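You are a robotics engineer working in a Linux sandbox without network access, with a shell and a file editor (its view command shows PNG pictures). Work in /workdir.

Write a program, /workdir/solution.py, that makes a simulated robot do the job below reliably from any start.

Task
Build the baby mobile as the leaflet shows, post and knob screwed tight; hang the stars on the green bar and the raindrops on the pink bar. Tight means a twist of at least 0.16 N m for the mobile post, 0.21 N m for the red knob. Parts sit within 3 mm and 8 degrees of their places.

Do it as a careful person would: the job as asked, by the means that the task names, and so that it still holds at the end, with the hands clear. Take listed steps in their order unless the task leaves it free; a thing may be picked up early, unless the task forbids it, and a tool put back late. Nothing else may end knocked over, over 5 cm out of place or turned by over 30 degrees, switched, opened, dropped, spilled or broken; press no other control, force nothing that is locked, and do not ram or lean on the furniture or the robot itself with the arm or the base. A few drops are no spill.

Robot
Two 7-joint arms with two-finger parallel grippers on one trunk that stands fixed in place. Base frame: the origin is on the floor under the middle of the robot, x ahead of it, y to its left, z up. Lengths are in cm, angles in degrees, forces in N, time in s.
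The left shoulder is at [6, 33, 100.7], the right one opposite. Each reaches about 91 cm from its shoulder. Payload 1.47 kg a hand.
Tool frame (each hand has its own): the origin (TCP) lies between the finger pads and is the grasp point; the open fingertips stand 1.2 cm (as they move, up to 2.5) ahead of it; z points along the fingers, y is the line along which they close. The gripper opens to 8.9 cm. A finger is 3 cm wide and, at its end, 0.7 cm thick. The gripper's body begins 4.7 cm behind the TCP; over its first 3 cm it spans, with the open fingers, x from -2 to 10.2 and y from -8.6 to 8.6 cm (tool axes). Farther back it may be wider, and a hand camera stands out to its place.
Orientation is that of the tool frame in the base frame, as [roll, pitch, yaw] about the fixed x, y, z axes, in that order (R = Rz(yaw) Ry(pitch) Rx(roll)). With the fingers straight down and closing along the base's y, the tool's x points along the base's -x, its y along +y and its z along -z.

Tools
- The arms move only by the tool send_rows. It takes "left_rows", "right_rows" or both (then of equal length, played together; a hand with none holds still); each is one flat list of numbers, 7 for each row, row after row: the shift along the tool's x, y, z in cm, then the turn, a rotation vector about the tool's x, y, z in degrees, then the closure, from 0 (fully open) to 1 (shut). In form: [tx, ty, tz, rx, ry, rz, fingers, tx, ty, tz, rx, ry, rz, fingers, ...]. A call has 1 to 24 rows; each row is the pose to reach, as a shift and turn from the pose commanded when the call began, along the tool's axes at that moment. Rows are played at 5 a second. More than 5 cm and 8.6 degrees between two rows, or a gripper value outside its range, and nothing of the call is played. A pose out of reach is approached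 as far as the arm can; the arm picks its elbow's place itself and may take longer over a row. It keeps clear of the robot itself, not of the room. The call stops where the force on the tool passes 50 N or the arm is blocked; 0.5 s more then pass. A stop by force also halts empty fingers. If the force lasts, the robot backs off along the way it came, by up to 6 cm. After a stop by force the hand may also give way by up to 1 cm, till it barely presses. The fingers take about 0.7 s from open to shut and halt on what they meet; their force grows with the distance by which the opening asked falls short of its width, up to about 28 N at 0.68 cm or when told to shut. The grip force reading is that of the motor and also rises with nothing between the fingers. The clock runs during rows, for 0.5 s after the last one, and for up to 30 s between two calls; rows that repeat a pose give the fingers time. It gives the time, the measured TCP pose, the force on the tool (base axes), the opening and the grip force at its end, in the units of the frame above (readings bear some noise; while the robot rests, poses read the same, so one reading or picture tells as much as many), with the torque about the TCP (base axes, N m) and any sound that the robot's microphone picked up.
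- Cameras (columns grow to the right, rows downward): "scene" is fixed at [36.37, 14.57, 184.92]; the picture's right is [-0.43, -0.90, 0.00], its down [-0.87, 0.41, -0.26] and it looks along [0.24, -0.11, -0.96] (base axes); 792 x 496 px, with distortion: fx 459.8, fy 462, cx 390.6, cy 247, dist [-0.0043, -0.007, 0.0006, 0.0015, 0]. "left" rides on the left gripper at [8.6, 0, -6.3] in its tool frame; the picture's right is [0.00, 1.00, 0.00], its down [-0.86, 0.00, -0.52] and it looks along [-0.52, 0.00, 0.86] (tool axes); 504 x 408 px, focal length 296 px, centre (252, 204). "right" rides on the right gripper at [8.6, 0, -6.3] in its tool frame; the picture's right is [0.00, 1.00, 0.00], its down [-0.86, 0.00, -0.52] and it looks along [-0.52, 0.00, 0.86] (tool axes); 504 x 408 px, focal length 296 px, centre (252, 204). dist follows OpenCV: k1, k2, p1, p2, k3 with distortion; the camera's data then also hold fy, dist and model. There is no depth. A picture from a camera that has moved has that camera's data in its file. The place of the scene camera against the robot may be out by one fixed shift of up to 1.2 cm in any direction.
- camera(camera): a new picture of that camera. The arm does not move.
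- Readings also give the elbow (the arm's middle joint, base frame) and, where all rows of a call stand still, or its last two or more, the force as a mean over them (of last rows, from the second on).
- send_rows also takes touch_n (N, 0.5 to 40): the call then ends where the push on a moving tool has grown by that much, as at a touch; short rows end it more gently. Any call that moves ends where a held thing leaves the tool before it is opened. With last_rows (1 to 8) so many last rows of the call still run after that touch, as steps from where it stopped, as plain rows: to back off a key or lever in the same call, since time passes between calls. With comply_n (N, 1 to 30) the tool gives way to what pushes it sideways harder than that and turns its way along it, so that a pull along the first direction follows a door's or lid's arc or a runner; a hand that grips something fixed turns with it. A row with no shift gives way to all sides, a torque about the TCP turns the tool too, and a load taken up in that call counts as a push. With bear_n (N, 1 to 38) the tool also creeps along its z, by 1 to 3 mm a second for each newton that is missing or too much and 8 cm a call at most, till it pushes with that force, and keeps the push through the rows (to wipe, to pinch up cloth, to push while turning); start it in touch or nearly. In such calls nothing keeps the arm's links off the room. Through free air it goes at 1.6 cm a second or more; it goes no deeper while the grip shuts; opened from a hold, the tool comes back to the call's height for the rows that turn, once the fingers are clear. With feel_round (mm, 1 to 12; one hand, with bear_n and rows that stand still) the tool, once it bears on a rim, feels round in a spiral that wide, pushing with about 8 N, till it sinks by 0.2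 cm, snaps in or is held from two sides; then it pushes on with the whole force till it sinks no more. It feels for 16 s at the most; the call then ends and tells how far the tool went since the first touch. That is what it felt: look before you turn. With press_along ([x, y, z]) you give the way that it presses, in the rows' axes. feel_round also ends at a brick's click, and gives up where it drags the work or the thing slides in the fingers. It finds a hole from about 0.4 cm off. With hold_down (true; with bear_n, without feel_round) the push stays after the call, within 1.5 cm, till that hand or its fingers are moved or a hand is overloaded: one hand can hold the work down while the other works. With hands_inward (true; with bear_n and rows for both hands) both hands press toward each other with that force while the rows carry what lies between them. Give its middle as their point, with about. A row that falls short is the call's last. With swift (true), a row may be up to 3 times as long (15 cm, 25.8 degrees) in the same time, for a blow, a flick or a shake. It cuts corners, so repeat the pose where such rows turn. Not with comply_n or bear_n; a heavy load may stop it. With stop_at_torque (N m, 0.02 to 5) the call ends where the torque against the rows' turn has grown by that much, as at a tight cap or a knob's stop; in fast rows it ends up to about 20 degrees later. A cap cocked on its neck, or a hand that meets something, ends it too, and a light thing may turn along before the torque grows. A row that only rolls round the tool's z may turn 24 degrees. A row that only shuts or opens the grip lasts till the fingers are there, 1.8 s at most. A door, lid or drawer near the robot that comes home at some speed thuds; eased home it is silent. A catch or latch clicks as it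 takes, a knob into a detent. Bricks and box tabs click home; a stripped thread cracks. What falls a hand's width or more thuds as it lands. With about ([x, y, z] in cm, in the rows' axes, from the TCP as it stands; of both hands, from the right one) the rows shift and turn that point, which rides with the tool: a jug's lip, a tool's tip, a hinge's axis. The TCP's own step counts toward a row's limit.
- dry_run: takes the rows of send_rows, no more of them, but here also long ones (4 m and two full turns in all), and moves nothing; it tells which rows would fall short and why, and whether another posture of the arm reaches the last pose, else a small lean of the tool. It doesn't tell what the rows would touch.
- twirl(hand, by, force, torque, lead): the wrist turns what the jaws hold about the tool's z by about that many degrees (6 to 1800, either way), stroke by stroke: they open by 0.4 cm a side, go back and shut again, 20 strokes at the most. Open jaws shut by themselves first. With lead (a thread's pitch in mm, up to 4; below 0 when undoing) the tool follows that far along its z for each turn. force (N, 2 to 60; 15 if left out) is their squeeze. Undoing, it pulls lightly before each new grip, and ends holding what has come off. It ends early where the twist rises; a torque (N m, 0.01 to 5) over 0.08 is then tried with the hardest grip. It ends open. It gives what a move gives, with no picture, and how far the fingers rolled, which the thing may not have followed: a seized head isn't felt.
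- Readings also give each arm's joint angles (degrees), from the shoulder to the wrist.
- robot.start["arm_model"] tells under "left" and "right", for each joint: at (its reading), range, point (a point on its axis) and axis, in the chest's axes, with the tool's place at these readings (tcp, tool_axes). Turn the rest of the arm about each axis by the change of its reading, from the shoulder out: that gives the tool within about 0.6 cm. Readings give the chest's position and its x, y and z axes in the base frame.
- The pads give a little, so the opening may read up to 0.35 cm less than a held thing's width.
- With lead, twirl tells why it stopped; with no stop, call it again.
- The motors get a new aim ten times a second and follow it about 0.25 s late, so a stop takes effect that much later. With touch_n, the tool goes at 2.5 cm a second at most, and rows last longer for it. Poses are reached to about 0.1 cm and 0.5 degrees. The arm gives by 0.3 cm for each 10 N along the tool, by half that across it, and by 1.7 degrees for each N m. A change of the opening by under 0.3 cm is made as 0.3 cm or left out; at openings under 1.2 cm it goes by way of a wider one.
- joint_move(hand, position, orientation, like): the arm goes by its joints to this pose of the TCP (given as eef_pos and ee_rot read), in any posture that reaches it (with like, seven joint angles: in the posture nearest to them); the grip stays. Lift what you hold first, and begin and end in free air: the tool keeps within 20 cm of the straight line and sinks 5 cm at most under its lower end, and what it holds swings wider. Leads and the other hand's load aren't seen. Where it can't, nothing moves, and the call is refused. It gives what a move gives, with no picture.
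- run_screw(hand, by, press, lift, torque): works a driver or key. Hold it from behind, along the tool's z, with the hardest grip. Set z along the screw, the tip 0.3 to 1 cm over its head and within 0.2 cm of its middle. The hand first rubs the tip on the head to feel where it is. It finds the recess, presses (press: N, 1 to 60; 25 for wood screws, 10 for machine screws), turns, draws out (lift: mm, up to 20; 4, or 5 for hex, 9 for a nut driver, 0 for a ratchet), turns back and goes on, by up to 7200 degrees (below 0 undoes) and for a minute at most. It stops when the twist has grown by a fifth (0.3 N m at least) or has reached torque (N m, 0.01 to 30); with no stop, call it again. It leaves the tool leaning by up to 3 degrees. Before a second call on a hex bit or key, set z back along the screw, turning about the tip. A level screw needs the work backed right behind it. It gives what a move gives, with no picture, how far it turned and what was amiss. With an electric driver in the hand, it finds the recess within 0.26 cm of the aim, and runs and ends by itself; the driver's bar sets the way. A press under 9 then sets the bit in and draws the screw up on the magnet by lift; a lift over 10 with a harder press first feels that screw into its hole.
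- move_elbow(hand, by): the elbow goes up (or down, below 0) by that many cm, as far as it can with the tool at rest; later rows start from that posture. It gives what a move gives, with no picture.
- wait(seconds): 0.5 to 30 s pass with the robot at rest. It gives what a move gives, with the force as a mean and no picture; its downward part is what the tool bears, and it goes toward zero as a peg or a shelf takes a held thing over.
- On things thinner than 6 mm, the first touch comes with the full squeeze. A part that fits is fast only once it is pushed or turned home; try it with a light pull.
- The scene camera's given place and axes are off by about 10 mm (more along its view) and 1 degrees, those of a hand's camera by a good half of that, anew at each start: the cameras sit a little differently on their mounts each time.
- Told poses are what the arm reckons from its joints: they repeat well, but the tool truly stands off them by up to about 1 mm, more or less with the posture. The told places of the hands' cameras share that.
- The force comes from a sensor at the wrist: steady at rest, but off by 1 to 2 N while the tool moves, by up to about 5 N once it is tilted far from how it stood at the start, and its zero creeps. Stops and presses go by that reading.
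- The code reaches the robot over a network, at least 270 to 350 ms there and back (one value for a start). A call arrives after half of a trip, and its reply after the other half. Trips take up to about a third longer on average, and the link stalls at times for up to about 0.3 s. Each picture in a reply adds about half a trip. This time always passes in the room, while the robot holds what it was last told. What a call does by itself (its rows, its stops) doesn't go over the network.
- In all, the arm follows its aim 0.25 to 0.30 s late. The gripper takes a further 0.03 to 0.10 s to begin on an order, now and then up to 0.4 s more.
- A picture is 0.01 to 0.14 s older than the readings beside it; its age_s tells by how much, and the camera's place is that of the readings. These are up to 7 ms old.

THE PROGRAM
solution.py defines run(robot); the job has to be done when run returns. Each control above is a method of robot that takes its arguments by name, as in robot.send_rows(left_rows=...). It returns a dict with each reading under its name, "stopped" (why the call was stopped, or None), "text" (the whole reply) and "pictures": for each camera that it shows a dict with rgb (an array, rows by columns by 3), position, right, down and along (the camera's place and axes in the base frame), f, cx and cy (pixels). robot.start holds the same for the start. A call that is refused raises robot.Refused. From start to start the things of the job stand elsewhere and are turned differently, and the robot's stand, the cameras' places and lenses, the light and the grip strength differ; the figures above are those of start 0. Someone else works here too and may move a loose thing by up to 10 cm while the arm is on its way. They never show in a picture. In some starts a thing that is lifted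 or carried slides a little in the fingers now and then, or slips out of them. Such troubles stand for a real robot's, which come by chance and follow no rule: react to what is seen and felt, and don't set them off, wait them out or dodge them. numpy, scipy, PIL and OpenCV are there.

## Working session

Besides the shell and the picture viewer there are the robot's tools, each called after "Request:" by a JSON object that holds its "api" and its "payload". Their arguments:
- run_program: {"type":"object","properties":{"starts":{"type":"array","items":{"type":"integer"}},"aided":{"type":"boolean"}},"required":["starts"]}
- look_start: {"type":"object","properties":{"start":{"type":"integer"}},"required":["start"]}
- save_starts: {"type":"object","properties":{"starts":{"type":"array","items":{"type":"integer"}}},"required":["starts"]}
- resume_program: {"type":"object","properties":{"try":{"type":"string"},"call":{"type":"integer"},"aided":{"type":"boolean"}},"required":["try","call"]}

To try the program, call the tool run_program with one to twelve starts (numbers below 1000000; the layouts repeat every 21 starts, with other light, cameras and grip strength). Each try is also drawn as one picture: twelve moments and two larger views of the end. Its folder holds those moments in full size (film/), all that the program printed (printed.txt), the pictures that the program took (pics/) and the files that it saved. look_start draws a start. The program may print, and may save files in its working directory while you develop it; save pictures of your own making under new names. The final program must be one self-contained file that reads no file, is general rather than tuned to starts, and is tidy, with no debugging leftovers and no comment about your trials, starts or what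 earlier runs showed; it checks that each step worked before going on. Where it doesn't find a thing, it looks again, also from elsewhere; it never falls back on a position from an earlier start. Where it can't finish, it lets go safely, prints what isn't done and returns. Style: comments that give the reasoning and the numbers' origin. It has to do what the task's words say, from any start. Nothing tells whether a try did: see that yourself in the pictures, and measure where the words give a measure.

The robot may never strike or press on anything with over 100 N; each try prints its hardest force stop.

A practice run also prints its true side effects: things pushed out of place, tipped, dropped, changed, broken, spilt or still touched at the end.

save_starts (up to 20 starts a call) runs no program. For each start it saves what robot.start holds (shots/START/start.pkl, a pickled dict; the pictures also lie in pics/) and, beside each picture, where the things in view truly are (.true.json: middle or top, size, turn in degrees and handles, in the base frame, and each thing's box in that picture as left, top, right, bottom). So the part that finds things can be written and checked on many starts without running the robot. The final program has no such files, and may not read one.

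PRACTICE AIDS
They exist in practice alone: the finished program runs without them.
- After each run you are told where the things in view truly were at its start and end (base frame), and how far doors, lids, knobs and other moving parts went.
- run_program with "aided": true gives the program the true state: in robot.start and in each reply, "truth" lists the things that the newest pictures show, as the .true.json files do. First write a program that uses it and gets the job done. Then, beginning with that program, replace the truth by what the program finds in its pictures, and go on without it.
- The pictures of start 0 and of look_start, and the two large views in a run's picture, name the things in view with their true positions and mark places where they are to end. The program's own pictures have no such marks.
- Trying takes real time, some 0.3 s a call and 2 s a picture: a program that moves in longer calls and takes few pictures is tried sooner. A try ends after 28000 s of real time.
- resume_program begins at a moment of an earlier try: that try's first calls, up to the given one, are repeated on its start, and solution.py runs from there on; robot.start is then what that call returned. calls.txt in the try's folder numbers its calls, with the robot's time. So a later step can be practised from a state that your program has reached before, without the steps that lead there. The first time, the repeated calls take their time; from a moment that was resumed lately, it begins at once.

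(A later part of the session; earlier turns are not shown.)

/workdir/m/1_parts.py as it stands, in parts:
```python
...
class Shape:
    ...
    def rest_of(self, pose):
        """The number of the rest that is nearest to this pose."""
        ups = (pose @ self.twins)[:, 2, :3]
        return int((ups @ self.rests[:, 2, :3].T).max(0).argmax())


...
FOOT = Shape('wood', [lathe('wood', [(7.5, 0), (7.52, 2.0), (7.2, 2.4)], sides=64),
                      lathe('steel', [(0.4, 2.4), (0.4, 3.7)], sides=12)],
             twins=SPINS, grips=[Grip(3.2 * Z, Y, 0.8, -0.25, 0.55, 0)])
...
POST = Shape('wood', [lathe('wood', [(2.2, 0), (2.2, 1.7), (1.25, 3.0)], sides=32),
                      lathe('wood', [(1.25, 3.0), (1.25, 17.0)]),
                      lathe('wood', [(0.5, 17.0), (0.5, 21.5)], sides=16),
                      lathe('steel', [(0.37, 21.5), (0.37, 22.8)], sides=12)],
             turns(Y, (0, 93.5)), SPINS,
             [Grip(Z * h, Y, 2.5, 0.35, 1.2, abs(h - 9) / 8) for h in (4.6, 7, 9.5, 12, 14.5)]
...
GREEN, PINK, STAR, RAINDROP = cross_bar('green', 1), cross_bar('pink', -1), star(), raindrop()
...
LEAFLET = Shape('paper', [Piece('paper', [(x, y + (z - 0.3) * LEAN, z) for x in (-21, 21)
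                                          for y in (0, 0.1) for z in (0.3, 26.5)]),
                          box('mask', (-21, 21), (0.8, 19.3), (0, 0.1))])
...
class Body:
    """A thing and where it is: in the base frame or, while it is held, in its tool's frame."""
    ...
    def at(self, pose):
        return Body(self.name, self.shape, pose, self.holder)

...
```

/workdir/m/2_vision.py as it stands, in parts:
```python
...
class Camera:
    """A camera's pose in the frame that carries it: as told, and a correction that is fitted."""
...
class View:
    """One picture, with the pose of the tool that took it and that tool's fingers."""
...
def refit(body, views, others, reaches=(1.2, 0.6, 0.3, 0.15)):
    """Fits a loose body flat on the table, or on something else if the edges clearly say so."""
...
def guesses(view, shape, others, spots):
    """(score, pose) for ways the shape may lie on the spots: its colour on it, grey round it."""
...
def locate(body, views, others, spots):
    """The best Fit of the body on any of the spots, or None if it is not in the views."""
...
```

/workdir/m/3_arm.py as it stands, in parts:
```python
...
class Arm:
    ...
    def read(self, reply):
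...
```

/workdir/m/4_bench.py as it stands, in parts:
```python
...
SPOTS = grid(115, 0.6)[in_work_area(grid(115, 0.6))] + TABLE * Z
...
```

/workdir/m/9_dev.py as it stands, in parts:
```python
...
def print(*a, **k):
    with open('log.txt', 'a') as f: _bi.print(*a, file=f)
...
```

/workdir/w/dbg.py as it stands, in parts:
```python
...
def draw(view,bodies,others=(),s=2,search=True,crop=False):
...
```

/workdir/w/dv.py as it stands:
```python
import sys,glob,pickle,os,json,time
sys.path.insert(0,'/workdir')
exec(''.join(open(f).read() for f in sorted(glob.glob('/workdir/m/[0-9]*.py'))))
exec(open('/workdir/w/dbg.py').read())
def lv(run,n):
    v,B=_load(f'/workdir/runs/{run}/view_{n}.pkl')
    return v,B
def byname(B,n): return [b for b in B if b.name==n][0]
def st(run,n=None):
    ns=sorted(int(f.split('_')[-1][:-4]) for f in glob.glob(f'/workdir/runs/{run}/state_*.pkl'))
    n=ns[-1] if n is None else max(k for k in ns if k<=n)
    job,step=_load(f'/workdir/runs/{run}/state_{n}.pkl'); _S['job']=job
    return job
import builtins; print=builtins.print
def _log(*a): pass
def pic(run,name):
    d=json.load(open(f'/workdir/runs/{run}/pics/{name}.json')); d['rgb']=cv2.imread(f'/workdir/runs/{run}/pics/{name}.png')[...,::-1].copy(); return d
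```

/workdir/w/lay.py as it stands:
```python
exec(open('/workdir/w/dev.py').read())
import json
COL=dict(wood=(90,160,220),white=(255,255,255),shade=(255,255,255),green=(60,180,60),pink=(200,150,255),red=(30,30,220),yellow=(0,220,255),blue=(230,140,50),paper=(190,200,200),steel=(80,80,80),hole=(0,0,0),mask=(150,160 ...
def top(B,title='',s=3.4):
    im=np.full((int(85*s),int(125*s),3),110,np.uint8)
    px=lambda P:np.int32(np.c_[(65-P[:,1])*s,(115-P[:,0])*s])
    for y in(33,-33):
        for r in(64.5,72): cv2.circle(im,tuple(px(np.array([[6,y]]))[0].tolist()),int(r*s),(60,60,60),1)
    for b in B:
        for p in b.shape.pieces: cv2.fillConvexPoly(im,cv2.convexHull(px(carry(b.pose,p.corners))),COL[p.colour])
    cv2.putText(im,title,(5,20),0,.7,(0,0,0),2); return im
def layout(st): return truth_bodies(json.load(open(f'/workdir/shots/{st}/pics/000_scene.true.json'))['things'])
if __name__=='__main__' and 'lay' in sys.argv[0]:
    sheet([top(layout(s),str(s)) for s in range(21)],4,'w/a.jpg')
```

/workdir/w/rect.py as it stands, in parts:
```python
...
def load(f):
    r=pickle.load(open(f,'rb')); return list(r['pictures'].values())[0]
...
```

```bash
cd /workdir; echo '{"views":1}' > w/cfg.json; ls runs | tail -12; W=200 w/L 023_start48 0 130
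```

```text
022_start1
022_start3
022_start4
023_start46
023_start47
023_start48
023_start49
023_start50
023_start53
024_start48
025_start48
026_start50
[0] === STEP 0 survey 
[5] TEXT move_elbow [left hand out of reach, approached as far as the arm can: row 1]
[27] TEXT move_elbow [left hand out of reach, approached as far as the arm can: row 1]
[49] foot 0.97 n 580 [69.23 -2.85 73.99] [-0.5 0.6 -0.1] err [0.05 -0.03 -0.06] ty -11.0 tt 0
[49] green bar 0.97 n 479 [57.5 37.36 74.9] [0.1 -0.3 -130.6] err [0. 0.06 0.1] ty 49.0 tt 0
[49] pink bar 0.95 n 280 [87.64 12.88 74.89] [0.1 -0.4 -78.] err [0.14 0.08 0.09] ty -78.0 tt 0
[49] post 0.95 n 656 [77.91 12.6 76.54] [179.8 86.4 -27.2] err [-0.03 -0.04 0.23] ty 153.0 tt 94
[49] star 0.88 n 366 [78.64 -25.33 74.8] [0.1 0.2 3.6] err [0.09 -0.08 0.] ty -86.0 tt 90
[49] star 0.86 n 585 [58.97 -16.5 74.88] [0.1 -0.2 16.3] err [0.01 0.03 0.07] ty -74.0 tt 90
[49] raindrop 0.96 n 438 [76.54 -16.32 74.8] [0.1 0.1 1.2] err [0.07 -0.08 0.01] ty -89.0 tt 90
[49] raindrop 0.95 n 271 [66.41 -34.13 74.75] [0.2 -0.1 2.6] err [-0.06 -0.16 -0.05] ty -87.0 tt 90
[49] knob 0.96 n 181 [54.82 0.08 75.45] [0. -0. 1.2] err [0.12 -0.02 0.05] ty -149.0 tt 0
[49] drum 0.89 n 171 [77.52 31.06 75.52] [0.2 -0.3 1.3] err [0.02 0.06 0.02] ty -174.0 tt 0
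[49] === STEP 1 place_foot 
[49] slide_foot 
[49] take right foot 
[53] foot 0.97 n 202 [69.18 -2.86 73.96] [-0. -0.1 0.6] err [-0.03 -0.06 -0.09] ty -11.0 tt 0
[56] foot 0.98 n 387 [69.18 -2.87 73.96] [-0.1 -0.1 1.] err [-0.03 -0.07 -0.09] ty -11.0 tt 0
[62] grip right False 0.00/0.8 22.2 [68.72 -3.3 79.41] [-179.9 -15.1 46.1] F [-0.3 0.2 -0.1]
[62] TROUBLE the fingers did not get the foot < take < slide_foot < place_foot
[64] === STEP 1 place_foot 
[64] find foot
[72] TEXT move_elbow [left hand out of reach, approached as far as the arm can: row 1]
[74] foot 0.95 n 293 [68.41 3. 74.14] [-0. 0.1 0.1] err [0.02 0. 0.09] ty -10.0 tt 0
[74] slide_foot 
[74] take left foot 
[78] foot 0.96 n 211 [68.41 3.04 74.04] [0.2 0.2 0.6] err [0.02 0.03 -0.01] ty -10.0 tt 0
[81] foot 0.98 n 413 [68.41 3.03 74.04] [0.1 0.2 -0.3] err [0.02 0.03 -0.01] ty -10.0 tt 0
[87] grip left True 0.76/0.8 28.2 [68.42 3.03 79.21] [179.7 0. -30.3] F [0. -0.2 -0.3]
[95] foot 0.97 n 208 [62.5 8.67 74.05] [0. 0.2 -1.6] err [0.01 -0.03 0.] ty -16.0 tt 0
[95] === STEP 2 make_room 
[95] clear_away pink bar 
[95] move_aside pink bar 
[95] push pink bar left 
[99] pink bar 0.93 n 161 [87.47 12.84 74.87] [-0. 0.1 -77.4] err [-0.03 0.04 0.07] ty -78.0 tt 0
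[106] === STEP 3 screw post 0.16
[106] start_thread post
[106] move_aside post 
[106] take left post 
[111] post 0.97 n 146 [78.08 12.58 76.4] [179.6 86.3 -27.2] err [0.13 -0.09 0.07] ty 153.0 tt 94
[111] pink bar 0.93 n 211 [85.65 11.81 74.86] [0.1 -0.3 -62.4] err [0.25 0.01 0.06] ty -62.0 tt 0
[114] post 0.98 n 294 [78.02 12.64 76.48] [-179.6 86.3 -26.5] err [0.07 -0.03 0.14] ty 153.0 tt 94
[120] grip left True 2.48/2.5 27.6 [73.58 15.35 77.8] [-163.8 18.5 157.2] F [0.5 -0.4 -0.1]
[123] set_down left 
[126] TEXT move_elbow [left hand out of reach, approached as far as the arm can: row 1]
[128] post 0.93 n 82 [-4.25 -0.02 2.88] [137. -68.6 45.2] held err [0.04 0.18 0.11] ty 89.0 tt 0
[128] in hand [-4.46 -0. 2.99] [136.6 -68.7 45.4] first [-4.37 -0.01 2.94] [137.6 -68.4 44.6] err [0.06 0.11 -0.13] ty 89.0 tt 0
[130] send {touch_n: 3.0} stopped in row 13 (left hand): the force on the to [59.55 54.16 79.] [-179.7 -74.9 -75.1] F [-0.2 -0.2 -0.2] T [-0.05 0.03 -0.01] h=-2.49
```

```bash
cd /workdir; cat w/dbg.py; cat w/mock.py; cat w/t1.py
```

```text
def truth_bodies(T):
    out=[]
    for t in T:
        n=t['name']; c=np.array(t['centre'],float); yaw=t['yaw']
        if 'foot' in n: b=Body('foot',FOOT,shift([c[0],c[1],t['foot_top_z'][0]]))
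        elif 'post' in n: b=Body('post',POST,shift(c)@turn(Z*yaw)@turn(Y*(93.5 if t['tilt']==94 else t['tilt']))@shift(-11.4*Z))
        elif 'drum' in n: b=Body('drum',DRUM,shift(c))
        elif 'knob' in n: b=Body('knob',KNOB,shift(c))
        elif 'green' in n: b=Body('green',GREEN,shift(c)@turn(Z*yaw))
        elif 'pink' in n: b=Body('pink',PINK,shift(c)@turn(Z*yaw))
        elif 'star' in n: b=Body('star',STAR,shift(c)@turn(Z*(yaw+90))@shift(X*2.4))
        elif 'rain' in n: b=Body('drop',RAINDROP,shift(c)@turn(Z*(yaw+90))@shift(X*2.97))
        elif 'leaf' in n: b=Body('leaflet',LEAFLET,shift([c[0],c[1],TABLE])@turn(Z*yaw)@shift(-Y*9.65))
        out.append(b)
    return out
def draw(view,bodies,others=(),s=2,search=True,crop=False):
    im=cv2.resize(np.clip(view.rgb*128,0,255).astype(np.uint8)[:,:,::-1],None,fx=s,fy=s,interpolation=cv2.INTER_CUBIC).copy()
    allp=[]
    for b in bodies:
        o=Outline(view,b,[x for x in (*bodies,*others) if x is not b])
        if not len(o.edges): continue
        l,px,n=o.projected(); l,n,off,m=o.search(0.15); sc=view.matrix[0,0]/l[:,2]; allp.append(px)
        ag=m*ramp(np.abs(off)-0.04*sc,2,1)
        for p,a in zip(px,ag): cv2.circle(im,tuple(int(round(v*8)) for v in (p+.5)*s-.5),8,(255,255,0) if a>.5 else (255,0,255),-1,shift=3)
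    if crop and allp:
        P=np.vstack(allp)*s; a=np.maximum(P.min(0)-25,0).astype(int); b=(P.max(0)+25).astype(int); im=im[a[1]:b[1],a[0]:b[0]]
    return im
def sheet(ims,cols,name):
    h=max(i.shape[0] for i in ims); w=max(i.shape[1] for i in ims)
    ims=[cv2.copyMakeBorder(i,0,h-i.shape[0],0,w-i.shape[1],0) for i in ims]
    while len(ims)%cols: ims.append(np.zeros_like(ims[0]))
    cv2.imwrite(name,np.vstack([np.hstack(ims[i:i+cols]) for i in range(0,len(ims),cols)]),[1,90])
# belief-only simulation of the planner: python w/mock.py seed...   (seed%21 = layout; seed>=21: perturbed + drops)
import sys,glob,pickle,os,json,time,types,traceback
exec(open('/workdir/w/lay.py').read())
LOG=[]
def log(*a): LOG.append(' '.join(map(str,a)))
def fit(bodies,slacks,views,others=(),reaches=(),camera=None): return [Fit(b.at(b.pose),100,0) for b in bodies]
_Arm=Arm
class Arm(_Arm):
    def rest(s): pass
    def look(s): return types.SimpleNamespace(camera=s.camera,tool=s.pose)
    def send(s,poses,**o):
        poses=np.array(poses); J=s.chain.follow(poses,s.joints); s.robot.rows+=len(poses)
        if J is None:
            j,st=s.chain.solve(poses[-1:])
            log('  !follow',s.side,np.round(place(poses[-1]),1),np.round(s.joints),st,[f.name for f in traceback.extract_stack()[-5:-1]])
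            if st[0]==np.inf: return None
            J=j
        s.pose,s.joints=poses[-1],J[-1]
        if s.closure<1: s.gap=OPEN*(1-s.closure)
        job=s.robot.job
        if s.held and s.held is not job.mobile and len(poses)>8 and s.robot.drops and s.robot.rng.random()<0.04 and 'touch_n' not in o:
            s.robot.drops-=1; lost=s.unload(); s.gap=0
            where=place(poses[s.robot.rng.integers(len(poses))]); scatter(job,lost,where,4,s.robot.rng,True); lost.sure=False
            log('  DROP',lost.name,np.round(lost.middle),lost.shape.rest_of(lost.pose)); raise Trouble('slipped')
    def feel(s,goal,step=0.2,force=3.0):
        if step==0.12 and s.held: s.send(straight(s.pose,shift(0.8*Z)@goal,1,2),touch_n=1); return True
        s.send(straight(s.pose,goal,1,2),touch_n=1); return False
    def grip(s,w): s.closure=1.0; s.gap=w; return True
    def park(s): s.pose=s.parking; s.joints=s.chain.solve(s.pose[None])[0][0]; s.parked=True
    def read(s,r):
        if r: _Arm.read(s,r)
        else: s.joints=s.chain.solve(s.pose[None])[0][0]
def scatter(job,b,where,r,rng,anyrest):
    room=Room(job.others(b))
    for k in range(3000):
        p=where*(X+Y)+TABLE*Z+rng.normal(size=3)*(X+Y)*(r*(1+k/100))
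        rest=b.shape.rests[rng.integers(len(b.shape.rests)) if anyrest else b.shape.rest_of(b.pose)]
        if b.shape is POST: rest=POST.rests[1]
        if b.shape in (STAR,RAINDROP): rest=b.shape.rests[0]
        pose=shift(p)@turn(rng.uniform(0,360)*Z)@rest
        c=carry(pose,b.shape.centre[None])[0]
        inside=any(o.shape.distance(carry(inverse(o.pose),c[None]))[0]<0 for o in job.others(b))
        if room.body_gap(pose[None],b.shape,False)[0]>0.4 and not inside and job.off_table(p)<(-8 if b.shape is FOOT else -2) and min(level_distance(p,a.chain.shoulder) for a in job.arms)<82 and carry(inverse(job.leaflet.pose),p[None])[0,1]<-2: b.pose=pose; return
class Robot:
    class Refused(Exception): pass
    def move_elbow(s,**k): return None
_Job=Job
class Job(_Job):
    def survey(s):
        r=s.robot; r.job=s
        for a in s.arms: a.park(); a.fingers(OPEN)
        P=pickle.load(open(f'/workdir/w/lay{r.seed%21}.pkl','rb'))
        for b in s.bodies:
            k=[n for n,p in P].index({'green bar':'green','pink bar':'pink','raindrop':'drop'}.get(b.name,b.name)); b.pose=P.pop(k)[1]; b.sure=True
        pic=r.start['pictures']['scene']; base=carry(s.leaflet.pose,np.array([(x,y,0) for x in(-19,19) for y in(2,17)]))
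        s.table=table_sides(View(pic,Camera(pic)),np.vstack([base,*(b.middle for b in s.bodies[1:])]))
        if len(s.table)>200: s.table=np.array([[-1,0,51.],[1,0,-123],[0,1,-64],[0,-1,-66]])
        if r.seed>=21:
            for k in r.rng.choice(10,3,replace=False)+1: scatter(s,s.bodies[k],s.bodies[k].middle,5,r.rng,False)
        r.pics=[top(s.others(),str(r.seed),2.4)]
    def refresh(s,*a): pass
    def scene(s): return None
    def sight(s,b,v): b.sure=True
    def sought(s,b,*a): return Fit(b.at(b.pose),100,0)
    def perched(s,*a): return []
    def turned(s,pose,*a): return Fit(s.mobile.at(pose),100,0)
    def lower(s,arm,part,seat,home=0.3): arm.line(s.over_seat(part,seat,0))
    def stroke(s,part,*a): s.builder.send(s.builder.pose@turns(Z,range(20,281,20))); return 280,1.0
    def review(s): pass
    def attempt(s,step,*a):
        def f(*a):
            t=time.process_time()
            try: step(*a)
            except Trouble as e: log('  TROUBLE',step.__name__,e,[f.name for f in traceback.extract_tb(e.__traceback__)][2:]); raise
            finally:
                if time.process_time()-t>25: log('  slow',step.__name__,round(time.process_time()-t))
        ok=_Job.attempt(s,f,*a)
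        if step.__name__=='make_room' or not ok: s.robot.pics.append(top(s.others(),'' if ok else 'FAIL',2.4))
        return ok
    def set_down(s,arm,pose): b=arm.held; _Job.set_down(s,arm,pose); log('aside',b.name,arm.side[0],np.round(b.middle[:2]),b.shape.rest_of(pose))
    def push(s,b,*a): log('push',b.name,np.round(b.middle[:2])); _Job.push(s,b,*a)
    def slide_foot(s,lane): _Job.slide_foot(s,lane); log('foot',np.round(s.mobile.middle[:2]))
    def turn_mobile(s,a): log('turn',round(a)); _Job.turn_mobile(s,a)
    def give_up(s): log('FAILED')
import builtins
def print(*a,**k): pass
def go(seed):
    r=Robot(); r.seed=seed; r.start=pickle.load(open(f'/workdir/shots/{seed%21}/start.pkl','rb')); r.rows=0; r.rng=np.random.default_rng(seed); r.drops=2*(seed>=21)
    LOG.clear(); t=time.process_time()
    try: run(r)
    except Exception: log(traceback.format_exc())
    builtins.print(f'#{seed}',f'cpu {time.process_time()-t:.0f} rows {r.rows}:','; '.join(LOG).replace('. ',' ').replace('.]',']'),flush=True)
    sheet(r.pics,3,f'/workdir/w/mock{seed}.jpg')
    return r
if __name__=='__main__' and 'mock' in sys.argv[0]:
    for s in sys.argv[1:]: go(int(s))
exec(open('/workdir/w/mock.py').read())
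from builtins import print
def job_of(seed):
    r=Robot(); r.seed=seed; r.start=pickle.load(open(f'/workdir/shots/{seed%21}/start.pkl','rb')); r.rows=0; r.rng=np.random.default_rng(seed); r.drops=0
    j=Job(r); j.survey(); return j
def P(pose): return f"{np.round(place(pose),1)} z{np.round(pose[:3,2],2)} y{np.round(pose[:3,1],2)}"
if 't1' in sys.argv[0]:
  for seed,name in ((11,'post'),(5,'post'),(18,'post'),(6,'pink'),(8,'pink'),(3,'post')):
    j=job_of(seed); b=getattr(j,name); print(seed,name,b.middle,[round(level_distance(b.middle,a.chain.shoulder)) for a in j.arms])
    for arm in j.arms:
        for tag,room in (('all',Room(j.others(b))),('noleaf',Room(j.others(b,j.leaflet))),('empty',Room([]))):
            h=j.ways_to_take(arm,b,room,holds_of(b.shape)); print('  ',arm.side,tag,h.count,h.prices[:1],P(b.pose@h.poses[0]) if h.count else '')
```

```bash
cd /workdir; W=210 w/L 023_start48 900 1030; echo ------; W=210 w/L 023_start49 49 130; echo -----; W=210 w/L 023_start50 1330 1450
```

```text
[901] misfit star [-0.2 -0. -0.08] [1.1 0.3 -0.8] err [-0.04 0.11 0.12] ty 18.0 tt 1
[901] === STEP 10 hang 
[901] find raindrop
[909] raindrop 0.94 n 318 [76.45 -16.29 74.83] [-0.1 -0.3 1.2] err [-0.03 -0.06 0.01] ty -89.0 tt 90
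[909] find raindrop
[917] TEXT move_elbow [right hand out of reach, approached as far as the arm can: row 1]
[919] raindrop 0.95 n 288 [66.42 -33.99 74.85] [0.1 -0.5 2.7] err [-0.05 -0.03 0.02] ty -87.0 tt 90
[919] choose raindrop [63.45 -34.13 74.82] 0
[919] take right raindrop 
[923] raindrop 0.96 n 143 [66.28 -34. 74.78] [0. -0.7 2.8] err [-0.19 -0.04 -0.05] ty -87.0 tt 90
[929] grip right True 3.56/3.6 28.0 [66.91 -34.01 77.05] [-179.7 14.5 2.6] F [-0.6 0.3 0.]
[934] raindrop 0.92 n 80 [-0.19 0.03 2.54] [179.6 15.4 -0.1] held err [-0.4 -0.03 -0.2] ty -87.0 tt 90
[934] in hand [-0.04 0. 2.35] [180. 15.1 0.] first [-0.04 0. 2.36] [179.9 15.5 -0.] err [-0.21 0. -0.05] ty -87.0 tt 90
[934] fetched right goal tool [49.84 4.2 97.75] [180. -74.9 18.3] in hand [-0.04 0. 2.35] [180. 15.1 0.]
[934] bring right 
[941] raindrop 0.93 n 78 [-0.16 0.02 2.5] [179.5 17. -0.5] held err [0.08 -0.01 -0.34] ty -72.0 tt 2
[941] in hand [-0.04 0. 2.35] [180. 15.1 0.] first [-0.04 0. 2.36] [179.9 15.5 -0.] err [-0.14 -0.03 -0.19] ty -72.0 tt 2
[941] mobile [62.73 8.37 74.] [0. 0. 108.3] err [-0.07 -0.03 -0.05] ty -76.0 tt 0
[947] mobile [62.77 8.36 73.94] [0. 0. 108.3] err [-0.03 -0.04 -0.11] ty -76.0 tt 0
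[954] misfit raindrop [-0.3 0.01 -0.13] [0.7 -0.2 1.6] err [0.03 0.02 0.05] ty -71.0 tt 2
[954] === STEP 11 hang 
[954] choose raindrop [73.47 -16.36 74.81] 120
[954] turn_mobile 120.00
[964] mobile [62.77 8.44 74.13] [0. 0. 108.5] err [-0.03 0.04 0.08] ty -76.0 tt 0
[971] grip left True 3.16/3.2 27.3 [62.78 8.44 101.44] [179.9 -0.1 36.5] F [1.3 -1.8 -0.2]
[974] send {touch_n: 5} stopped in row 6 (left hand): the force on the too [62.8 8.52 101.94] [179.9 0.2 -83.] F [-0.2 0.4 -0.5] T [0. -0.02 0.21] 
[978] foot 0.78 n 367 [62.83 8.57 74.04] [-0.1 0.1 7.5] err [0.04 0.07 -0.01] ty -176.0 tt 0
[978] TROUBLE the mobile is not where it was < sight_mobile < turn_mobile < hang
[979] === STEP 11 hang 
[979] choose raindrop [73.47 -16.36 74.81] 0
[979] take right raindrop 
[982] TEXT move_elbow [left hand out of reach, approached as far as the arm can: row 1]
[986] raindrop 0.96 n 190 [76.47 -16.28 74.78] [0. -0.2 1.4] err [-0.01 -0.06 -0.03] ty -89.0 tt 90
[989] raindrop 0.97 n 391 [76.46 -16.28 74.74] [0.2 -0.4 1.4] err [-0.01 -0.05 -0.09] ty -89.0 tt 90
[995] grip right True 4.60/4.6 27.8 [70.95 -16.41 76.82] [-179.4 -0.4 -13.6] F [-0.6 0.2 -0.2]
[1000] raindrop 0.93 n 182 [5.26 -1.41 2.16] [-179.1 0.3 -15.2] held err [-0.1 -0.04 -0.1] ty -89.0 tt 90
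[1000] in hand [5.31 -1.41 2.13] [-180. -0. -15.] first [5.27 -1.4 2.11] [-179.6 0.6 -15.] err [-0.05 -0.04 -0.05] ty -89.0 tt 90
[1000] fetched right goal tool [64.57 -4.74 91.7] [-90. -75. 7.4] in hand [5.31 -1.41 2.13] [-180. -0. -15.]
[1000] bring right 
[1002] TEXT move_elbow [right hand out of reach, approached as far as the arm can: row 1]
[1007] raindrop 0.84 n 167 [5.21 -1.4 2.24] [-179.7 -0.1 -15.1] held err [-0.01 0.11 -0.21] ty 7.0 tt 0
[1007] in hand [5.31 -1.41 2.13] [-180. -0. -15.] first [5.27 -1.4 2.11] [-179.6 0.6 -15.] err [0.01 0.01 -0.11] ty 7.0 tt 0
[1007] mobile [62.8 8.69 73.91] [0. 0. 8.8] err [-0. 0.19 -0.14] ty -176.0 tt 0
[1013] mobile [62.8 8.61 73.9] [0. 0. 8.7] err [0. 0.11 -0.15] ty -176.0 tt 0
[1020] misfit raindrop [-0.24 0.07 -0.16] [-0.9 0.8 2.1] err [-0.08 0.04 0.01] ty 8.0 tt 2
[1020] === STEP 12 review 
[1022] END cpu 172
------
[49] foot 0.96 n 515 [70.61 -3.83 74.] [-0.6 0.6 0.3] err [0.03 0.19 -0.05] ty 3.0 tt 0
[49] green bar 0.99 n 927 [51.4 25.62 74.94] [0.2 0.1 94.3] err [-0. 0.02 0.14] ty -86.0 tt 0
[49] pink bar 0.98 n 781 [58.96 33.6 75.] [0.1 -0.1 -78.9] err [-0.04 0. 0.21] ty 101.0 tt 0
[49] post 0.98 n 472 [51.99 9.72 76.5] [-179.4 86.3 111.2] err [0.01 0.07 0.16] ty -69.0 tt 94
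[49] star 0.88 n 610 [59.13 -24.59 74.84] [0.2 -0.1 -27.3] err [0.04 -0.01 0.04] ty -117.0 tt 90
[49] star 0.87 n 373 [74.66 -30.55 74.78] [0.2 0.2 5.6] err [0.22 0.02 -0.01] ty -84.0 tt 90
[49] raindrop 0.95 n 405 [57.83 -36.76 74.78] [0.2 -0.3 -7.] err [-0.02 0. -0.04] ty -97.0 tt 90
[49] raindrop 0.96 n 459 [74.86 -19.68 74.79] [0. 0.1 1.6] err [0.09 0.14 -0.] ty -88.0 tt 90
[49] knob 0.96 n 182 [68.09 19.8 75.41] [0. -0. -0.1] err [-0.01 0.1 0.01] ty -138.0 tt 0
[49] drum 0.89 n 350 [75.48 23.29 75.53] [0.1 -0.4 1.8] err [-0.02 0.09 0.03] ty 100.0 tt 0
[49] === STEP 1 place_foot 
[49] clear_away post 
[49] move_aside post 
[49] take left post 
[52] TEXT move_elbow [right hand out of reach, approached as far as the arm can: row 1]
[55] TEXT move_elbow [left hand out of reach, approached as far as the arm can: row 1]
[57] post 0.95 n 193 [51.92 9.71 76.4] [-179.9 86.3 111.] err [-0.03 0.08 0.06] ty -69.0 tt 94
[60] post 0.97 n 397 [51.93 9.66 76.47] [-179.9 86.3 111.] err [-0.02 0.03 0.13] ty -69.0 tt 94
[66] grip left True 2.48/2.5 27.9 [55.31 0.76 77.23] [-179.9 3.7 -69.1] F [0.3 -0.1 -0.2]
[69] set_down left 
[72] TEXT move_elbow [left hand out of reach, approached as far as the arm can: row 1]
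[74] post 0.90 n 107 [-9.47 -0.01 1.63] [-178.8 -89. -1.1] held err [-0.01 -0.14 -0.05] ty -96.0 tt 1
[74] in hand [-9.46 -0. 1.74] [-174.3 -89.2 -5.7] first [-9.46 -0. 1.25] [165.9 -89.8 14.1] err [-0. 0.03 -0.03] ty -96.0 tt 1
[76] send {touch_n: 3.0} stopped in row 12 (left hand): the force on the to [64.99 40.9 83.49] [177. -89. 93.] F [-1.9 -0.6 0.2] T [0.01 0.02 -0.24] h=-2.39
[80] post 0.94 n 198 [64.99 42.41 73.96] [-0.2 0.1 86.1] err [-0.04 -0.07 -0.04] ty -96.0 tt 0
[80] slide_foot 
[80] take right foot 
[83] TEXT move_elbow [left hand out of reach, approached as far as the arm can: row 1]
[87] foot 0.97 n 201 [70.53 -3.85 74.] [0. 0. -0.1] err [-0.07 0.15 -0.05] ty 3.0 tt 0
[93] grip right True 0.77/0.8 28.3 [69.84 -4.25 79.13] [-179.7 0. 29.7] F [0. -0.9 0.2]
[98] TROUBLE the foot slipped out of the fingers < send < feel < slide_foot < place_foot
[100] === STEP 1 place_foot 
[100] find foot
[105] TEXT move_elbow [right hand out of reach, approached as far as the arm can: row 1]
[109] TEXT move_elbow [right hand out of reach, approached as far as the arm can: row 1]
[111] foot 0.95 n 266 [58.26 -0.14 74.] [0.1 0.4 2.4] err [-0.03 0.15 -0.05] ty 5.0 tt 0
[111] === STEP 2 make_room 
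[111] === STEP 3 screw post 0.16
[111] start_thread post
[111] take left post 
[116] post 0.89 n 114 [64.95 42.53 74.01] [0. 0. 87.3] err [-0.05 0.03 0.01] ty -96.0 tt 0
[119] post 0.93 n 275 [64.92 42.52 74.02] [0. -0. 89.3] err [-0.07 0.01 0.02] ty -96.0 tt 0
[125] grip left True 2.48/2.5 27.5 [64.91 42.51 92.45] [-179.8 0.3 14.6] F [0.3 0. 0.]
[130] post 0.95 n 164 [0.13 0.08 18.42] [179.5 -0.2 -75.1] held err [-0.08 -0.03 -0.] ty -97.0 tt 0
[130] in hand [0.11 -0. 18.43] [179.7 0.1 -75.] first [0.12 0.07 18.44] [179.6 -0.2 -75.1] err [-0.07 -0. -0.01] ty -97.0 tt 0
[130] fetched left goal tool [58.24 -0.13 94.83] [180. 0.3 -27.6] in hand [0.11 -0. 18.43] [179.7 0.1 -75.]
[130] bring left 
-----
[1334] mobile [57.16 -1.05 74.13] [0. 0. 115.5] err [-0.04 0.15 0.08] ty 103.0 tt 0
[1341] grip left True 3.13/3.2 27.3 [57.2 -1.09 101.45] [179.4 0.2 26.3] F [-0.4 -3.4 0.4]
[1348] mobile [57.16 -1.18 74.05] [0. 0. -3.6] err [0.06 0.02 0.] ty -17.0 tt 0
[1348] take right raindrop 
[1352] raindrop 0.95 n 208 [81.37 -35.77 74.75] [0.1 -0.1 -15.1] err [-0.01 0.01 -0.05] ty -105.0 tt 90
[1355] raindrop 0.98 n 421 [81.35 -35.74 74.75] [0.3 -0.3 -15.2] err [-0.02 0.04 -0.07] ty -105.0 tt 90
[1361] grip right True 4.61/4.6 26.8 [76.12 -34.31 76.79] [-179.6 0. -29.8] F [-0.8 -0.1 -0.7]
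[1366] raindrop 0.94 n 191 [5.2 -1.42 1.93] [-179.1 0.8 -15.3] held err [-0.08 0.08 -0.04] ty -105.0 tt 90
[1366] in hand [5.24 -1.41 2.05] [179.9 0.2 -15.] first [5.21 -1.42 1.91] [-179.3 0.9 -15.2] err [-0.05 0.06 -0.13] ty -105.0 tt 90
[1366] fetched right goal tool [56.33 -14.53 91.83] [-90.9 -75. -2.7] in hand [5.24 -1.41 2.05] [179.9 0.2 -15.]
[1366] bring right 
[1368] TEXT move_elbow [right hand out of reach, approached as far as the arm can: row 1]
[1373] raindrop 0.84 n 177 [5.75 -1.39 1.99] [-179. -0. -14.8] held err [-0.02 0.06 -0.06] ty -4.0 tt 1
[1373] in hand [5.78 -1.38 2.13] [-179.8 -0.7 -14.7] first [5.21 -1.42 1.91] [-179.3 0.9 -15.2] err [-0.01 0.17 -0.04] ty -4.0 tt 1
[1373] mobile [57.11 -1.28 73.97] [0. 0. -3.6] err [0.01 -0.08 -0.08] ty -17.0 tt 0
[1379] mobile [57.05 -1.22 73.91] [0. 0. -3.5] err [-0.05 -0.02 -0.14] ty -17.0 tt 0
[1386] misfit raindrop [-0.12 0.14 0.33] [-0.8 -0.1 2.8] err [-0.04 0.3 0.01] ty -4.0 tt 3
[1386] TROUBLE the raindrop does not hang in its place < hang
[1387] === STEP 11 hang 
[1387] find raindrop
[1390] raindrop None
[1396] raindrop 0.96 n 118 [56.44 -12.75 96.57] [-111. -88.8 -162.5] err [0.1 0.07 0.19] ty -4.0 tt 3
[1402] misfit raindrop [-0.05 0.09 0.26] [-1.2 0.5 2.9] err [-0.04 0.3 0.01] ty -4.0 tt 3
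[1402] === STEP 12 review 
[1410] misfit raindrop [-0.08 0.01 -0.06] [0.8 0.8 -2.1] err [-0.16 0.06 0.01] ty 176.0 tt 1
[1411] END cpu 245
```

```bash
cd /workdir; ls runs/023_start50 | grep -v "view_\|state_" ; cat runs/023_start50/printed.txt | tail -30 | cut -c1-400; python3 -c "
import json;d=json.load(open('shots/5/pics/000_scene.true.json'));print(json.dumps(d)[:3500])"; cat w/summary.txt | head -50
```

```text
calls.txt
film
film.png
log.txt
pics
printed.txt
solution.py
{"time_s": 0.0, "things": [{"name": "mobile foot", "centre": [60.7, 3.0, 75.9], "size": [15.0, 15.0, 3.8], "yaw": 74.0, "tilt": 0, "foot_top_z": [74.0, 77.7], "box": [333, 222, 395, 283]}, {"name": "mobile drum", "centre": [71.7, 32.6, 75.5], "size": [5.6, 5.6, 3.0], "yaw": 161.0, "tilt": 0, "foot_top_z": [74.0, 77.0], "box": [220, 284, 248, 311]}, {"name": "green cross bar", "centre": [52.6, 33.3, 74.8], "size": [27.6, 2.4, 1.6], "yaw": -97.0, "tilt": 0, "foot_top_z": [74.0, 75.6], "box": [225, 326, 337, 402]}, {"name": "pink cross bar", "centre": [61.0, 34.5, 74.8], "size": [27.6, 2.4, 1.6], "yaw": 92.0, "tilt": 0, "foot_top_z": [74.0, 75.6], "box": [203, 296, 304, 383]}, {"name": "wooden star", "centre": [57.2, -13.1, 74.8], "size": [5.9, 1.6, 8.4], "yaw": -53.0, "tilt": 90, "foot_top_z": [74.0, 75.6], "box": [406, 213, 440, 235]}, {"name": "wooden star", "centre": [72.9, -24.7, 74.8], "size": [5.9, 1.6, 8.4], "yaw": -109.0, "tilt": 90, "foot_top_z": [74.0, 75.6], "box": [404, 141, 427, 172]}, {"name": "wooden raindrop", "centre": [58.8, -25.7, 74.8], "size": [4.6, 1.6, 9.5], "yaw": -63.0, "tilt": 90, "foot_top_z": [74.0, 75.6], "box": [436, 177, 473, 202]}, {"name": "wooden raindrop", "centre": [70.0, -12.2, 74.8], "size": [4.6, 1.6, 9.5], "yaw": -97.0, "tilt": 90, "foot_top_z": [74.0, 75.6],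 "box": [373, 175, 401, 207]}, {"name": "mobile post", "centre": [89.7, 19.5, 75.6], "size": [4.4, 4.4, 22.8], "yaw": -74.0, "tilt": 94, "foot_top_z": [72.7, 78.5], "box": [198, 177, 267, 251]}, {"name": "red knob", "centre": [74.4, 22.5, 75.4], "size": [3.2, 3.2, 2.8], "yaw": -139.0, "tilt": 0, "foot_top_z": [74.0, 76.8], "box": [256, 255, 271, 270]}]}
0 [42.51, 25.48, 101.16] [36.8, -13.38, 108.59] [180.0, 0.0, -180.0] [-0.0, 0.0, 100.7] [ 36.37  14.57 184.92] 459.8 296.3
     mobile foot [58.6, 2.3, 75.9] [15.0, 15.0, 3.8] 176.0 0 [74.0, 77.7]
     mobile drum [71.7, 17.8, 75.5] [5.6, 5.6, 3.0] -98.0 0 [74.0, 77.0]
     green cross bar [54.0, 29.3, 74.8] [27.6, 2.4, 1.6] -88.0 0 [74.0, 75.6]
     pink cross bar [60.5, 26.8, 74.8] [27.6, 2.4, 1.6] 86.0 0 [74.0, 75.6]
     wooden star [58.9, -13.0, 74.8] [5.9, 1.6, 8.4] -85.0 90 [74.0, 75.6]
     wooden star [76.2, -25.4, 74.8] [5.9, 1.6, 8.4] -123.0 90 [74.0, 75.6]
     wooden raindrop [59.2, -24.9, 74.8] [4.6, 1.6, 9.5] -118.0 90 [74.0, 75.6]
     wooden raindrop [79.2, -13.8, 74.8] [4.6, 1.6, 9.5] -83.0 90 [74.0, 75.6]
     mobile post [69.1, 28.0, 76.1] [4.4, 4.4, 22.8] 175.0 90 [73.9, 78.4]
     red knob [73.4, 2.8, 75.4] [3.2, 3.2, 2.8] 120.0 0 [74.0, 76.8]
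1 [57.68, 27.3, 99.87] [43.07, -16.8, 101.4] [-180.0, 0.1, -179.9] [0.01, 0.0, 100.7] [ 40.62 -11.85 179.19] 472.1 296.3
     mobile foot [59.3, 4.0, 75.9] [15.0, 15.0, 3.8] 12.0 0 [74.0, 77.7]
     mobile drum [71.2, 40.8, 75.5] [5.6, 5.6, 3.0] -175.0 0 [74.0, 77.0]
     green cross bar [52.3, 29.5, 74.8] [27.6, 2.4, 1.6] 79.0 0 [74.0, 75.6]
     pink cross bar [59.9, 33.7, 74.8] [27.6, 2.4, 1.6] 90.0 0 [74.0, 75.6]
     wooden star [56.5, -15.1, 74.8] [5.9, 1.6, 8.4] -95.0 90 [74.0, 75.6]
     wooden star [70.6, -22.1, 74.8] [5.9, 1.6, 8.4] -86.0 90 [74.0, 75.6]
     wooden raindrop [59.2, -27.3, 74.8] [4.6, 1.6, 9.5] -70.0 90 [74.0, 75.6]
     wooden raindrop [69.0, -12.5, 74.8] [4.6, 1.6, 9.5] -91.0 90 [74.0, 75.6]
     mobile post [78.3, 28.0, 75.6] [4.4, 4.4, 22.8] 163.0 94 [72.7, 78.5]
     red knob [72.2, 17.9, 75.4] [3.2, 3.2, 2.8] -134.0 0 [74.0, 76.8]
2 [56.93, 22.46, 98.7] [39.53, -24.08, 106.99] [180.0, 0.0, 180.0] [0.0, 0.02, 100.71] [ 20.29  62.4  198.6 ] 653.0 296.3
     mobile foot [67.9, -6.7, 75.9] [15.0, 15.0, 3.8] -178.0 0 [74.0, 77.7]
     mobile drum [85.4, 18.3, 75.5] [5.6, 5.6, 3.0] -22.0 0 [74.0, 77.0]
     green cross bar [64.1, 29.7, 74.8] [27.6, 2.4, 1.6] 94.0 0 [74.0, 75.6]
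     pink cross bar [70.2, 21.0, 74.8] [27.6, 2.4, 1.6] -90.0 0 [74.0, 75.6]
     wooden star [68.1, -22.3, 74.8] [5.9, 1.6, 8.4] -84.0 90 [74.0, 75.6]
     wooden star [81.6, -32.7, 74.8] [5.9, 1.6, 8.4] -98.0 90 [74.0, 75.6]
     wooden raindrop [68.1, -32.7, 74.8] [4.6, 1.6, 9.5] -95.0 90 [74.0, 75.6]
     wooden raindrop [80.6, -22.5, 74.8] [4.6, 1.6, 9.5] -81.0 90 [74.0, 75.6]
     mobile post [60.9, 7.8, 75.2] [4.4, 4.4, 22.8] 138.0 90 [72.7, 77.8]
     red knob [74.9, 31.2, 75.4] [3.2, 3.2, 2.8] 174.0 0 [74.0, 76.8]
3 [44.09, 14.16, 100.67] [52.04, -32.46, 104.05] [-180.0, -0.1, -179.8] [-0.01, -0.02, 100.72] [ 30.61  11.51 183.74] 509.5 296.3
     mobile foot [62.2, -7.1, 75.9] [15.0, 15.0, 3.8] -156.0 0 [74.0, 77.7]
     mobile drum [85.5, 25.6, 75.5] [5.6, 5.6, 3.0] 71.0 0 [74.0, 77.0]
     green cross bar [53.8, 23.6, 74.8] [27.6, 2.4, 1.6] 78.0 0 [74.0, 75.6]
     pink cross bar [73.7, 33.9, 74.8] [27.6, 2.4, 1.6] -95.0 0 [74.0, 75.6]
     wooden star [58.8, -22.9, 74.8] [5.9, 1.6, 8.4] -70.0 90 [74.0, 75.6]
     wooden star [70.3, -30.0, 74.8] [5.9, 1.6, 8.4] -90.0 90 [74.0, 75.6]
     wooden raindrop [70.7, -38.9, 74.8] [4.6, 1.6, 9.5] -75.0 90 [74.0, 75.6]
     wooden raindrop [71.8, -21.7, 74.8] [4.6, 1.6, 9.5] -87.0 90 [74.0, 75.6]
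     mobile post [87.1, -0.1, 75.6] [4.4, 4.4, 22.8] 26.0 94 [72.7, 78.5]
     red knob [69.4, 7.5, 75.4] [3.2, 3.2, 2.8] 142.0 0 [74.0, 76.8]
     leaflet [88.7, -41.4, 87.3] [42.0, 19.3, 26.5] -91.0 0 [74.0, 100.5]
4 [43.37, 16.12, 100.69] [32.84, -62.7, 103.16] [180.0, -0.1, -180.0] [0.0, 0.01, 100.68] [ 46.1  -29.47 191.03] 665.9 296.3
     mobile foot [63.3, -7.3, 75.9] [15.0, 15.0, 3.8] 106.0 0 [74.0, 77.7]
     mobile drum [80.1, 20.3, 75.5] [5.6, 5.6, 3.0] -78.0 0 [74.0, 77.0]
     green cross bar [59.3, 19.0, 74.8] [27.6, 2.4, 1.6] -89.0 0 [74.0, 75.6]
     pink cross bar [65.2, 21.0, 74.8] [27.6, 2.4, 1.6] -90.0 0 [74.0, 75.6]
```

View /workdir/start0/pics/000_scene.png

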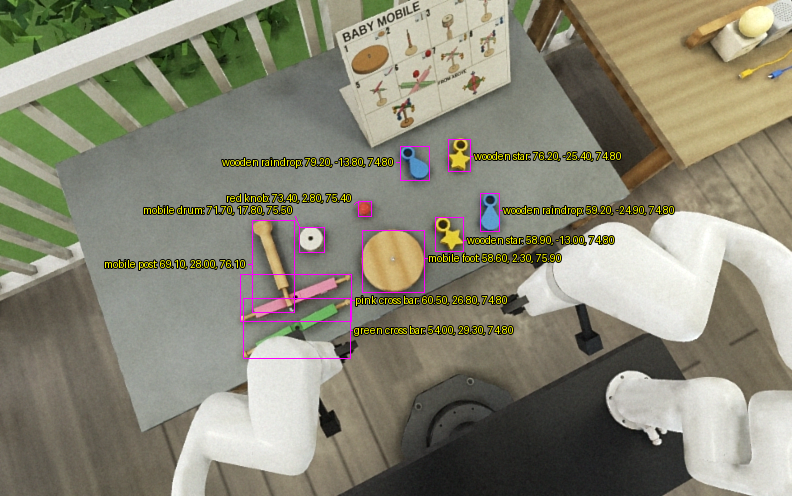

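```bash
cd /workdir; ls shots | tr '\n' ' '; ls runs/023_start50/pics | head -8; W=200 w/L 023_start50 0 75; ls w/v*.py; cat w/v3.py
```

```text
0 1 10 11 12 13 14 15 16 17 18 19 2 20 3 4 5 6 7 8 9 000_left.json
000_left.png
000_right.json
000_right.png
000_scene.json
000_scene.png
004_scene.json
004_scene.png
[0] === STEP 0 survey 
[3] green bar None
[5] TEXT move_elbow [left hand out of reach, approached as far as the arm can: row 1]
[49] foot 0.98 n 764 [60.7 -15.56 73.94] [0.1 0. 0.8] err [-0. 0.04 -0.11] ty -160.0 tt 0
[49] green bar 0.95 n 1285 [54.17 10.43 75.01] [0.1 -0.1 -100.5] err [-0.03 0.03 0.21] ty -101.0 tt 0
[49] pink bar 0.95 n 322 [80.06 10.47 74.94] [-0.1 0.1 94.4] err [0.16 0.07 0.15] ty 95.0 tt 0
[49] post None
[49] star 0.86 n 116 [77.31 -46.99 74.75] [0.1 0.1 4.1] err [0.16 -0.16 -0.05] ty -85.0 tt 90
[49] star 0.71 n 276 [59.88 -33.34 74.8] [0. -0.1 17.7] err [0.03 -0.05 -0.] ty -72.0 tt 90
[49] raindrop 0.84 n 196 [58.93 -43.04 74.77] [0.2 -0.2 14.3] err [-0.05 -0.17 -0.04] ty -76.0 tt 90
[49] raindrop 0.95 n 149 [81.51 -35.94 74.77] [0.1 0.2 -15.5] err [0.14 -0.15 -0.02] ty -105.0 tt 90
[49] knob 0.97 n 164 [61.97 9.69 75.46] [0. -0.1 0.1] err [-0.03 -0.01 0.05] ty 134.0 tt 0
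[49] drum 0.89 n 436 [64.66 1.36 75.67] [0. -0.2 0.3] err [-0.04 0.06 0.17] ty -19.0 tt 0
[49] === STEP 1 place_foot 
[49] clear_away green bar 
[49] move_aside green bar 
[49] take left green bar 
[52] TEXT move_elbow [right hand out of reach, approached as far as the arm can: row 1]
[55] green bar 0.97 n 208 [54.17 10.5 74.82] [-0. 0.1 -100.5] err [-0.03 0.1 0.02] ty -101.0 tt 0
[58] green bar 0.98 n 407 [54.18 10.49 74.85] [0. 0.2 -100.5] err [-0.02 0.09 0.05] ty -101.0 tt 0
[64] grip left True 2.41/2.4 26.8 [54.83 13.81 76.88] [179.9 0.2 -100.8] F [0.9 0. 0.2]
[67] set_down left 
[70] green bar 0.94 n 123 [3.43 -0.01 1.98] [-179.8 0.3 0.] held err [-0.01 -0.03 0.07] ty 0.0 tt 0
[70] in hand [3.39 0. 2.02] [180. -0. -0.] first [3.43 -0.01 1.98] [-179.9 0.3 -0.] err [-0.05 -0.04 0.03] ty 0.0 tt 0
[72] send {touch_n: 3.0} stopped in row 11 (left hand): the force on the to [56.66 27.48 76.91] [180. 0.1 -0.2] F [0.1 0. 1.] T [0. 0.08 -0.01] h=-22.31
w/v1.py
w/v2.py
w/v3.py
exec(open('/workdir/w/lay.py').read())
ims=[]
for s in range(21):
    S=pickle.load(open(f'shots/{s}/start.pkl','rb'))
    pic=S['pictures']['scene']; v=View(pic,Camera(pic)); B=layout(s)
    fit([b for b in B if b.shape is not LEAFLET],[FIXED]*(len(B)-any(b.shape is LEAFLET for b in B)),[v],(),(4,3,2,1.2,.6,.3),v.camera)
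    k=2.6
    xs=130-np.arange(int(105*k))/k; ys=90-np.arange(int(180*k))/k
    P=np.stack(np.broadcast_arrays(xs[:,None],ys[None],TABLE),-1)
    px=v.project(P).astype(np.float32)
    im=np.clip(cv2.remap(v.rgb,px[...,0],px[...,1],cv2.INTER_LINEAR)*128,0,255).astype(np.uint8)[:,:,::-1].copy()
    B=[b for b in B if b.shape is not LEAFLET]
    L=locate(Body('leaflet',LEAFLET),[v],B,SPOTS); B+=[L.body] if L else []
    pickle.dump([(b.name,b.pose) for b in B],open(f'w/lay{s}.pkl','wb'))
    pts=np.array([b.middle for b in B]+list(carry(L.body.pose,np.array([(x,y,0) for x in(-19,19) for y in (2,17)])) if L else []))
    t0=time.time(); T=table_sides(v,pts); print(s,len(T),round(time.time()-t0,1))
    m=((P[...,:2]@T[:,:2].T+T[:,2]).max(-1)<0).astype(np.uint8)
    cv2.drawContours(im,cv2.findContours(m,0,1)[0],-1,(0,0,255),2)
    cv2.putText(im,str(s),(5,20),0,.7,(0,255,255),2); ims.append(im)
sheet([cv2.resize(i,None,fx=.7,fy=.7,interpolation=cv2.INTER_AREA) for i in ims],4,'w/a.jpg')
```

```bash
cd /workdir; cat > w/v4.py <<'E'
exec(open('/workdir/w/dv.py').read())
run=sys.argv[1]; p=pic(run,'004_scene'); v=View(p,Camera(p)); job=st(run,60)
B=[]
for name,shape in (('leaflet',LEAFLET),('foot',FOOT),('green',GREEN),('pink',PINK),('post',POST)):
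    b=Body(name,shape)
    if shape is not LEAFLET:
        g=sorted(guesses(v,shape,B,SPOTS),key=lambda e:-e[0])
        for s,pose in g:
            r=refit(b.at(pose),[v],B,(max(1.2,shape.radius/8),1,.5,.15)); print('   ',name,round(s,2),np.round(b.at(pose).middle),shape.rest_of(pose),round(r.support,2),round(r.good))
    r=locate(b,[v],B,SPOTS); print(name,r and (np.round(r.body.middle),r.support))
    if r: B.append(r.body)
cv2.imwrite('w/a.jpg',draw(v,B,s=2))
E
OMP_NUM_THREADS=1 python w/v4.py 023_start50
```

```text
leaflet (array([101., -40.,  87.]), np.float64(0.6148519233073839))
    foot 0.83 [ 61. -12.  76.] 0 0.81 109
    foot 0.71 [61. 64. 76.] 0 0.29 27
foot (array([ 62., -11.,  76.]), np.float64(0.8132234271288854))
    green 0.54 [ 51. 103.  75.] 2 0.08 7
    green 0.54 [93. 65. 75.] 0 0.22 18
    green 0.51 [93. 67. 75.] 1 0.24 18
    green 0.49 [57. 28. 75.] 0 0.16 18
    green 0.49 [ 55. 100.  75.] 1 0.09 10
    green 0.48 [ 51. 103.  75.] 2 0.06 5
green None
    pink 1.5 [82. 16. 75.] 0 0.84 122
    pink 1.5 [82. 18. 75.] 0 0.78 105
    pink 1.5 [82. 18. 75.] 2 0.75 101
    pink 1.49 [82. 18. 75.] 2 0.75 102
    pink 1.49 [82. 16. 75.] 1 0.79 110
    pink 1.47 [82. 16. 75.] 1 0.74 107
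pink (array([82., 17., 75.]), np.float64(0.8449201751064104))
    post 1.5 [55. 47. 85.] 0 0.31 40
    post 1.48 [65. 54. 85.] 0 0.28 35
    post 1.31 [67. 65. 76.] 1 0.37 29
    post 1.22 [46. -5. 76.] 1 0.48 57
post (array([46., -4., 76.]), np.float64(0.4757949935189262))
```

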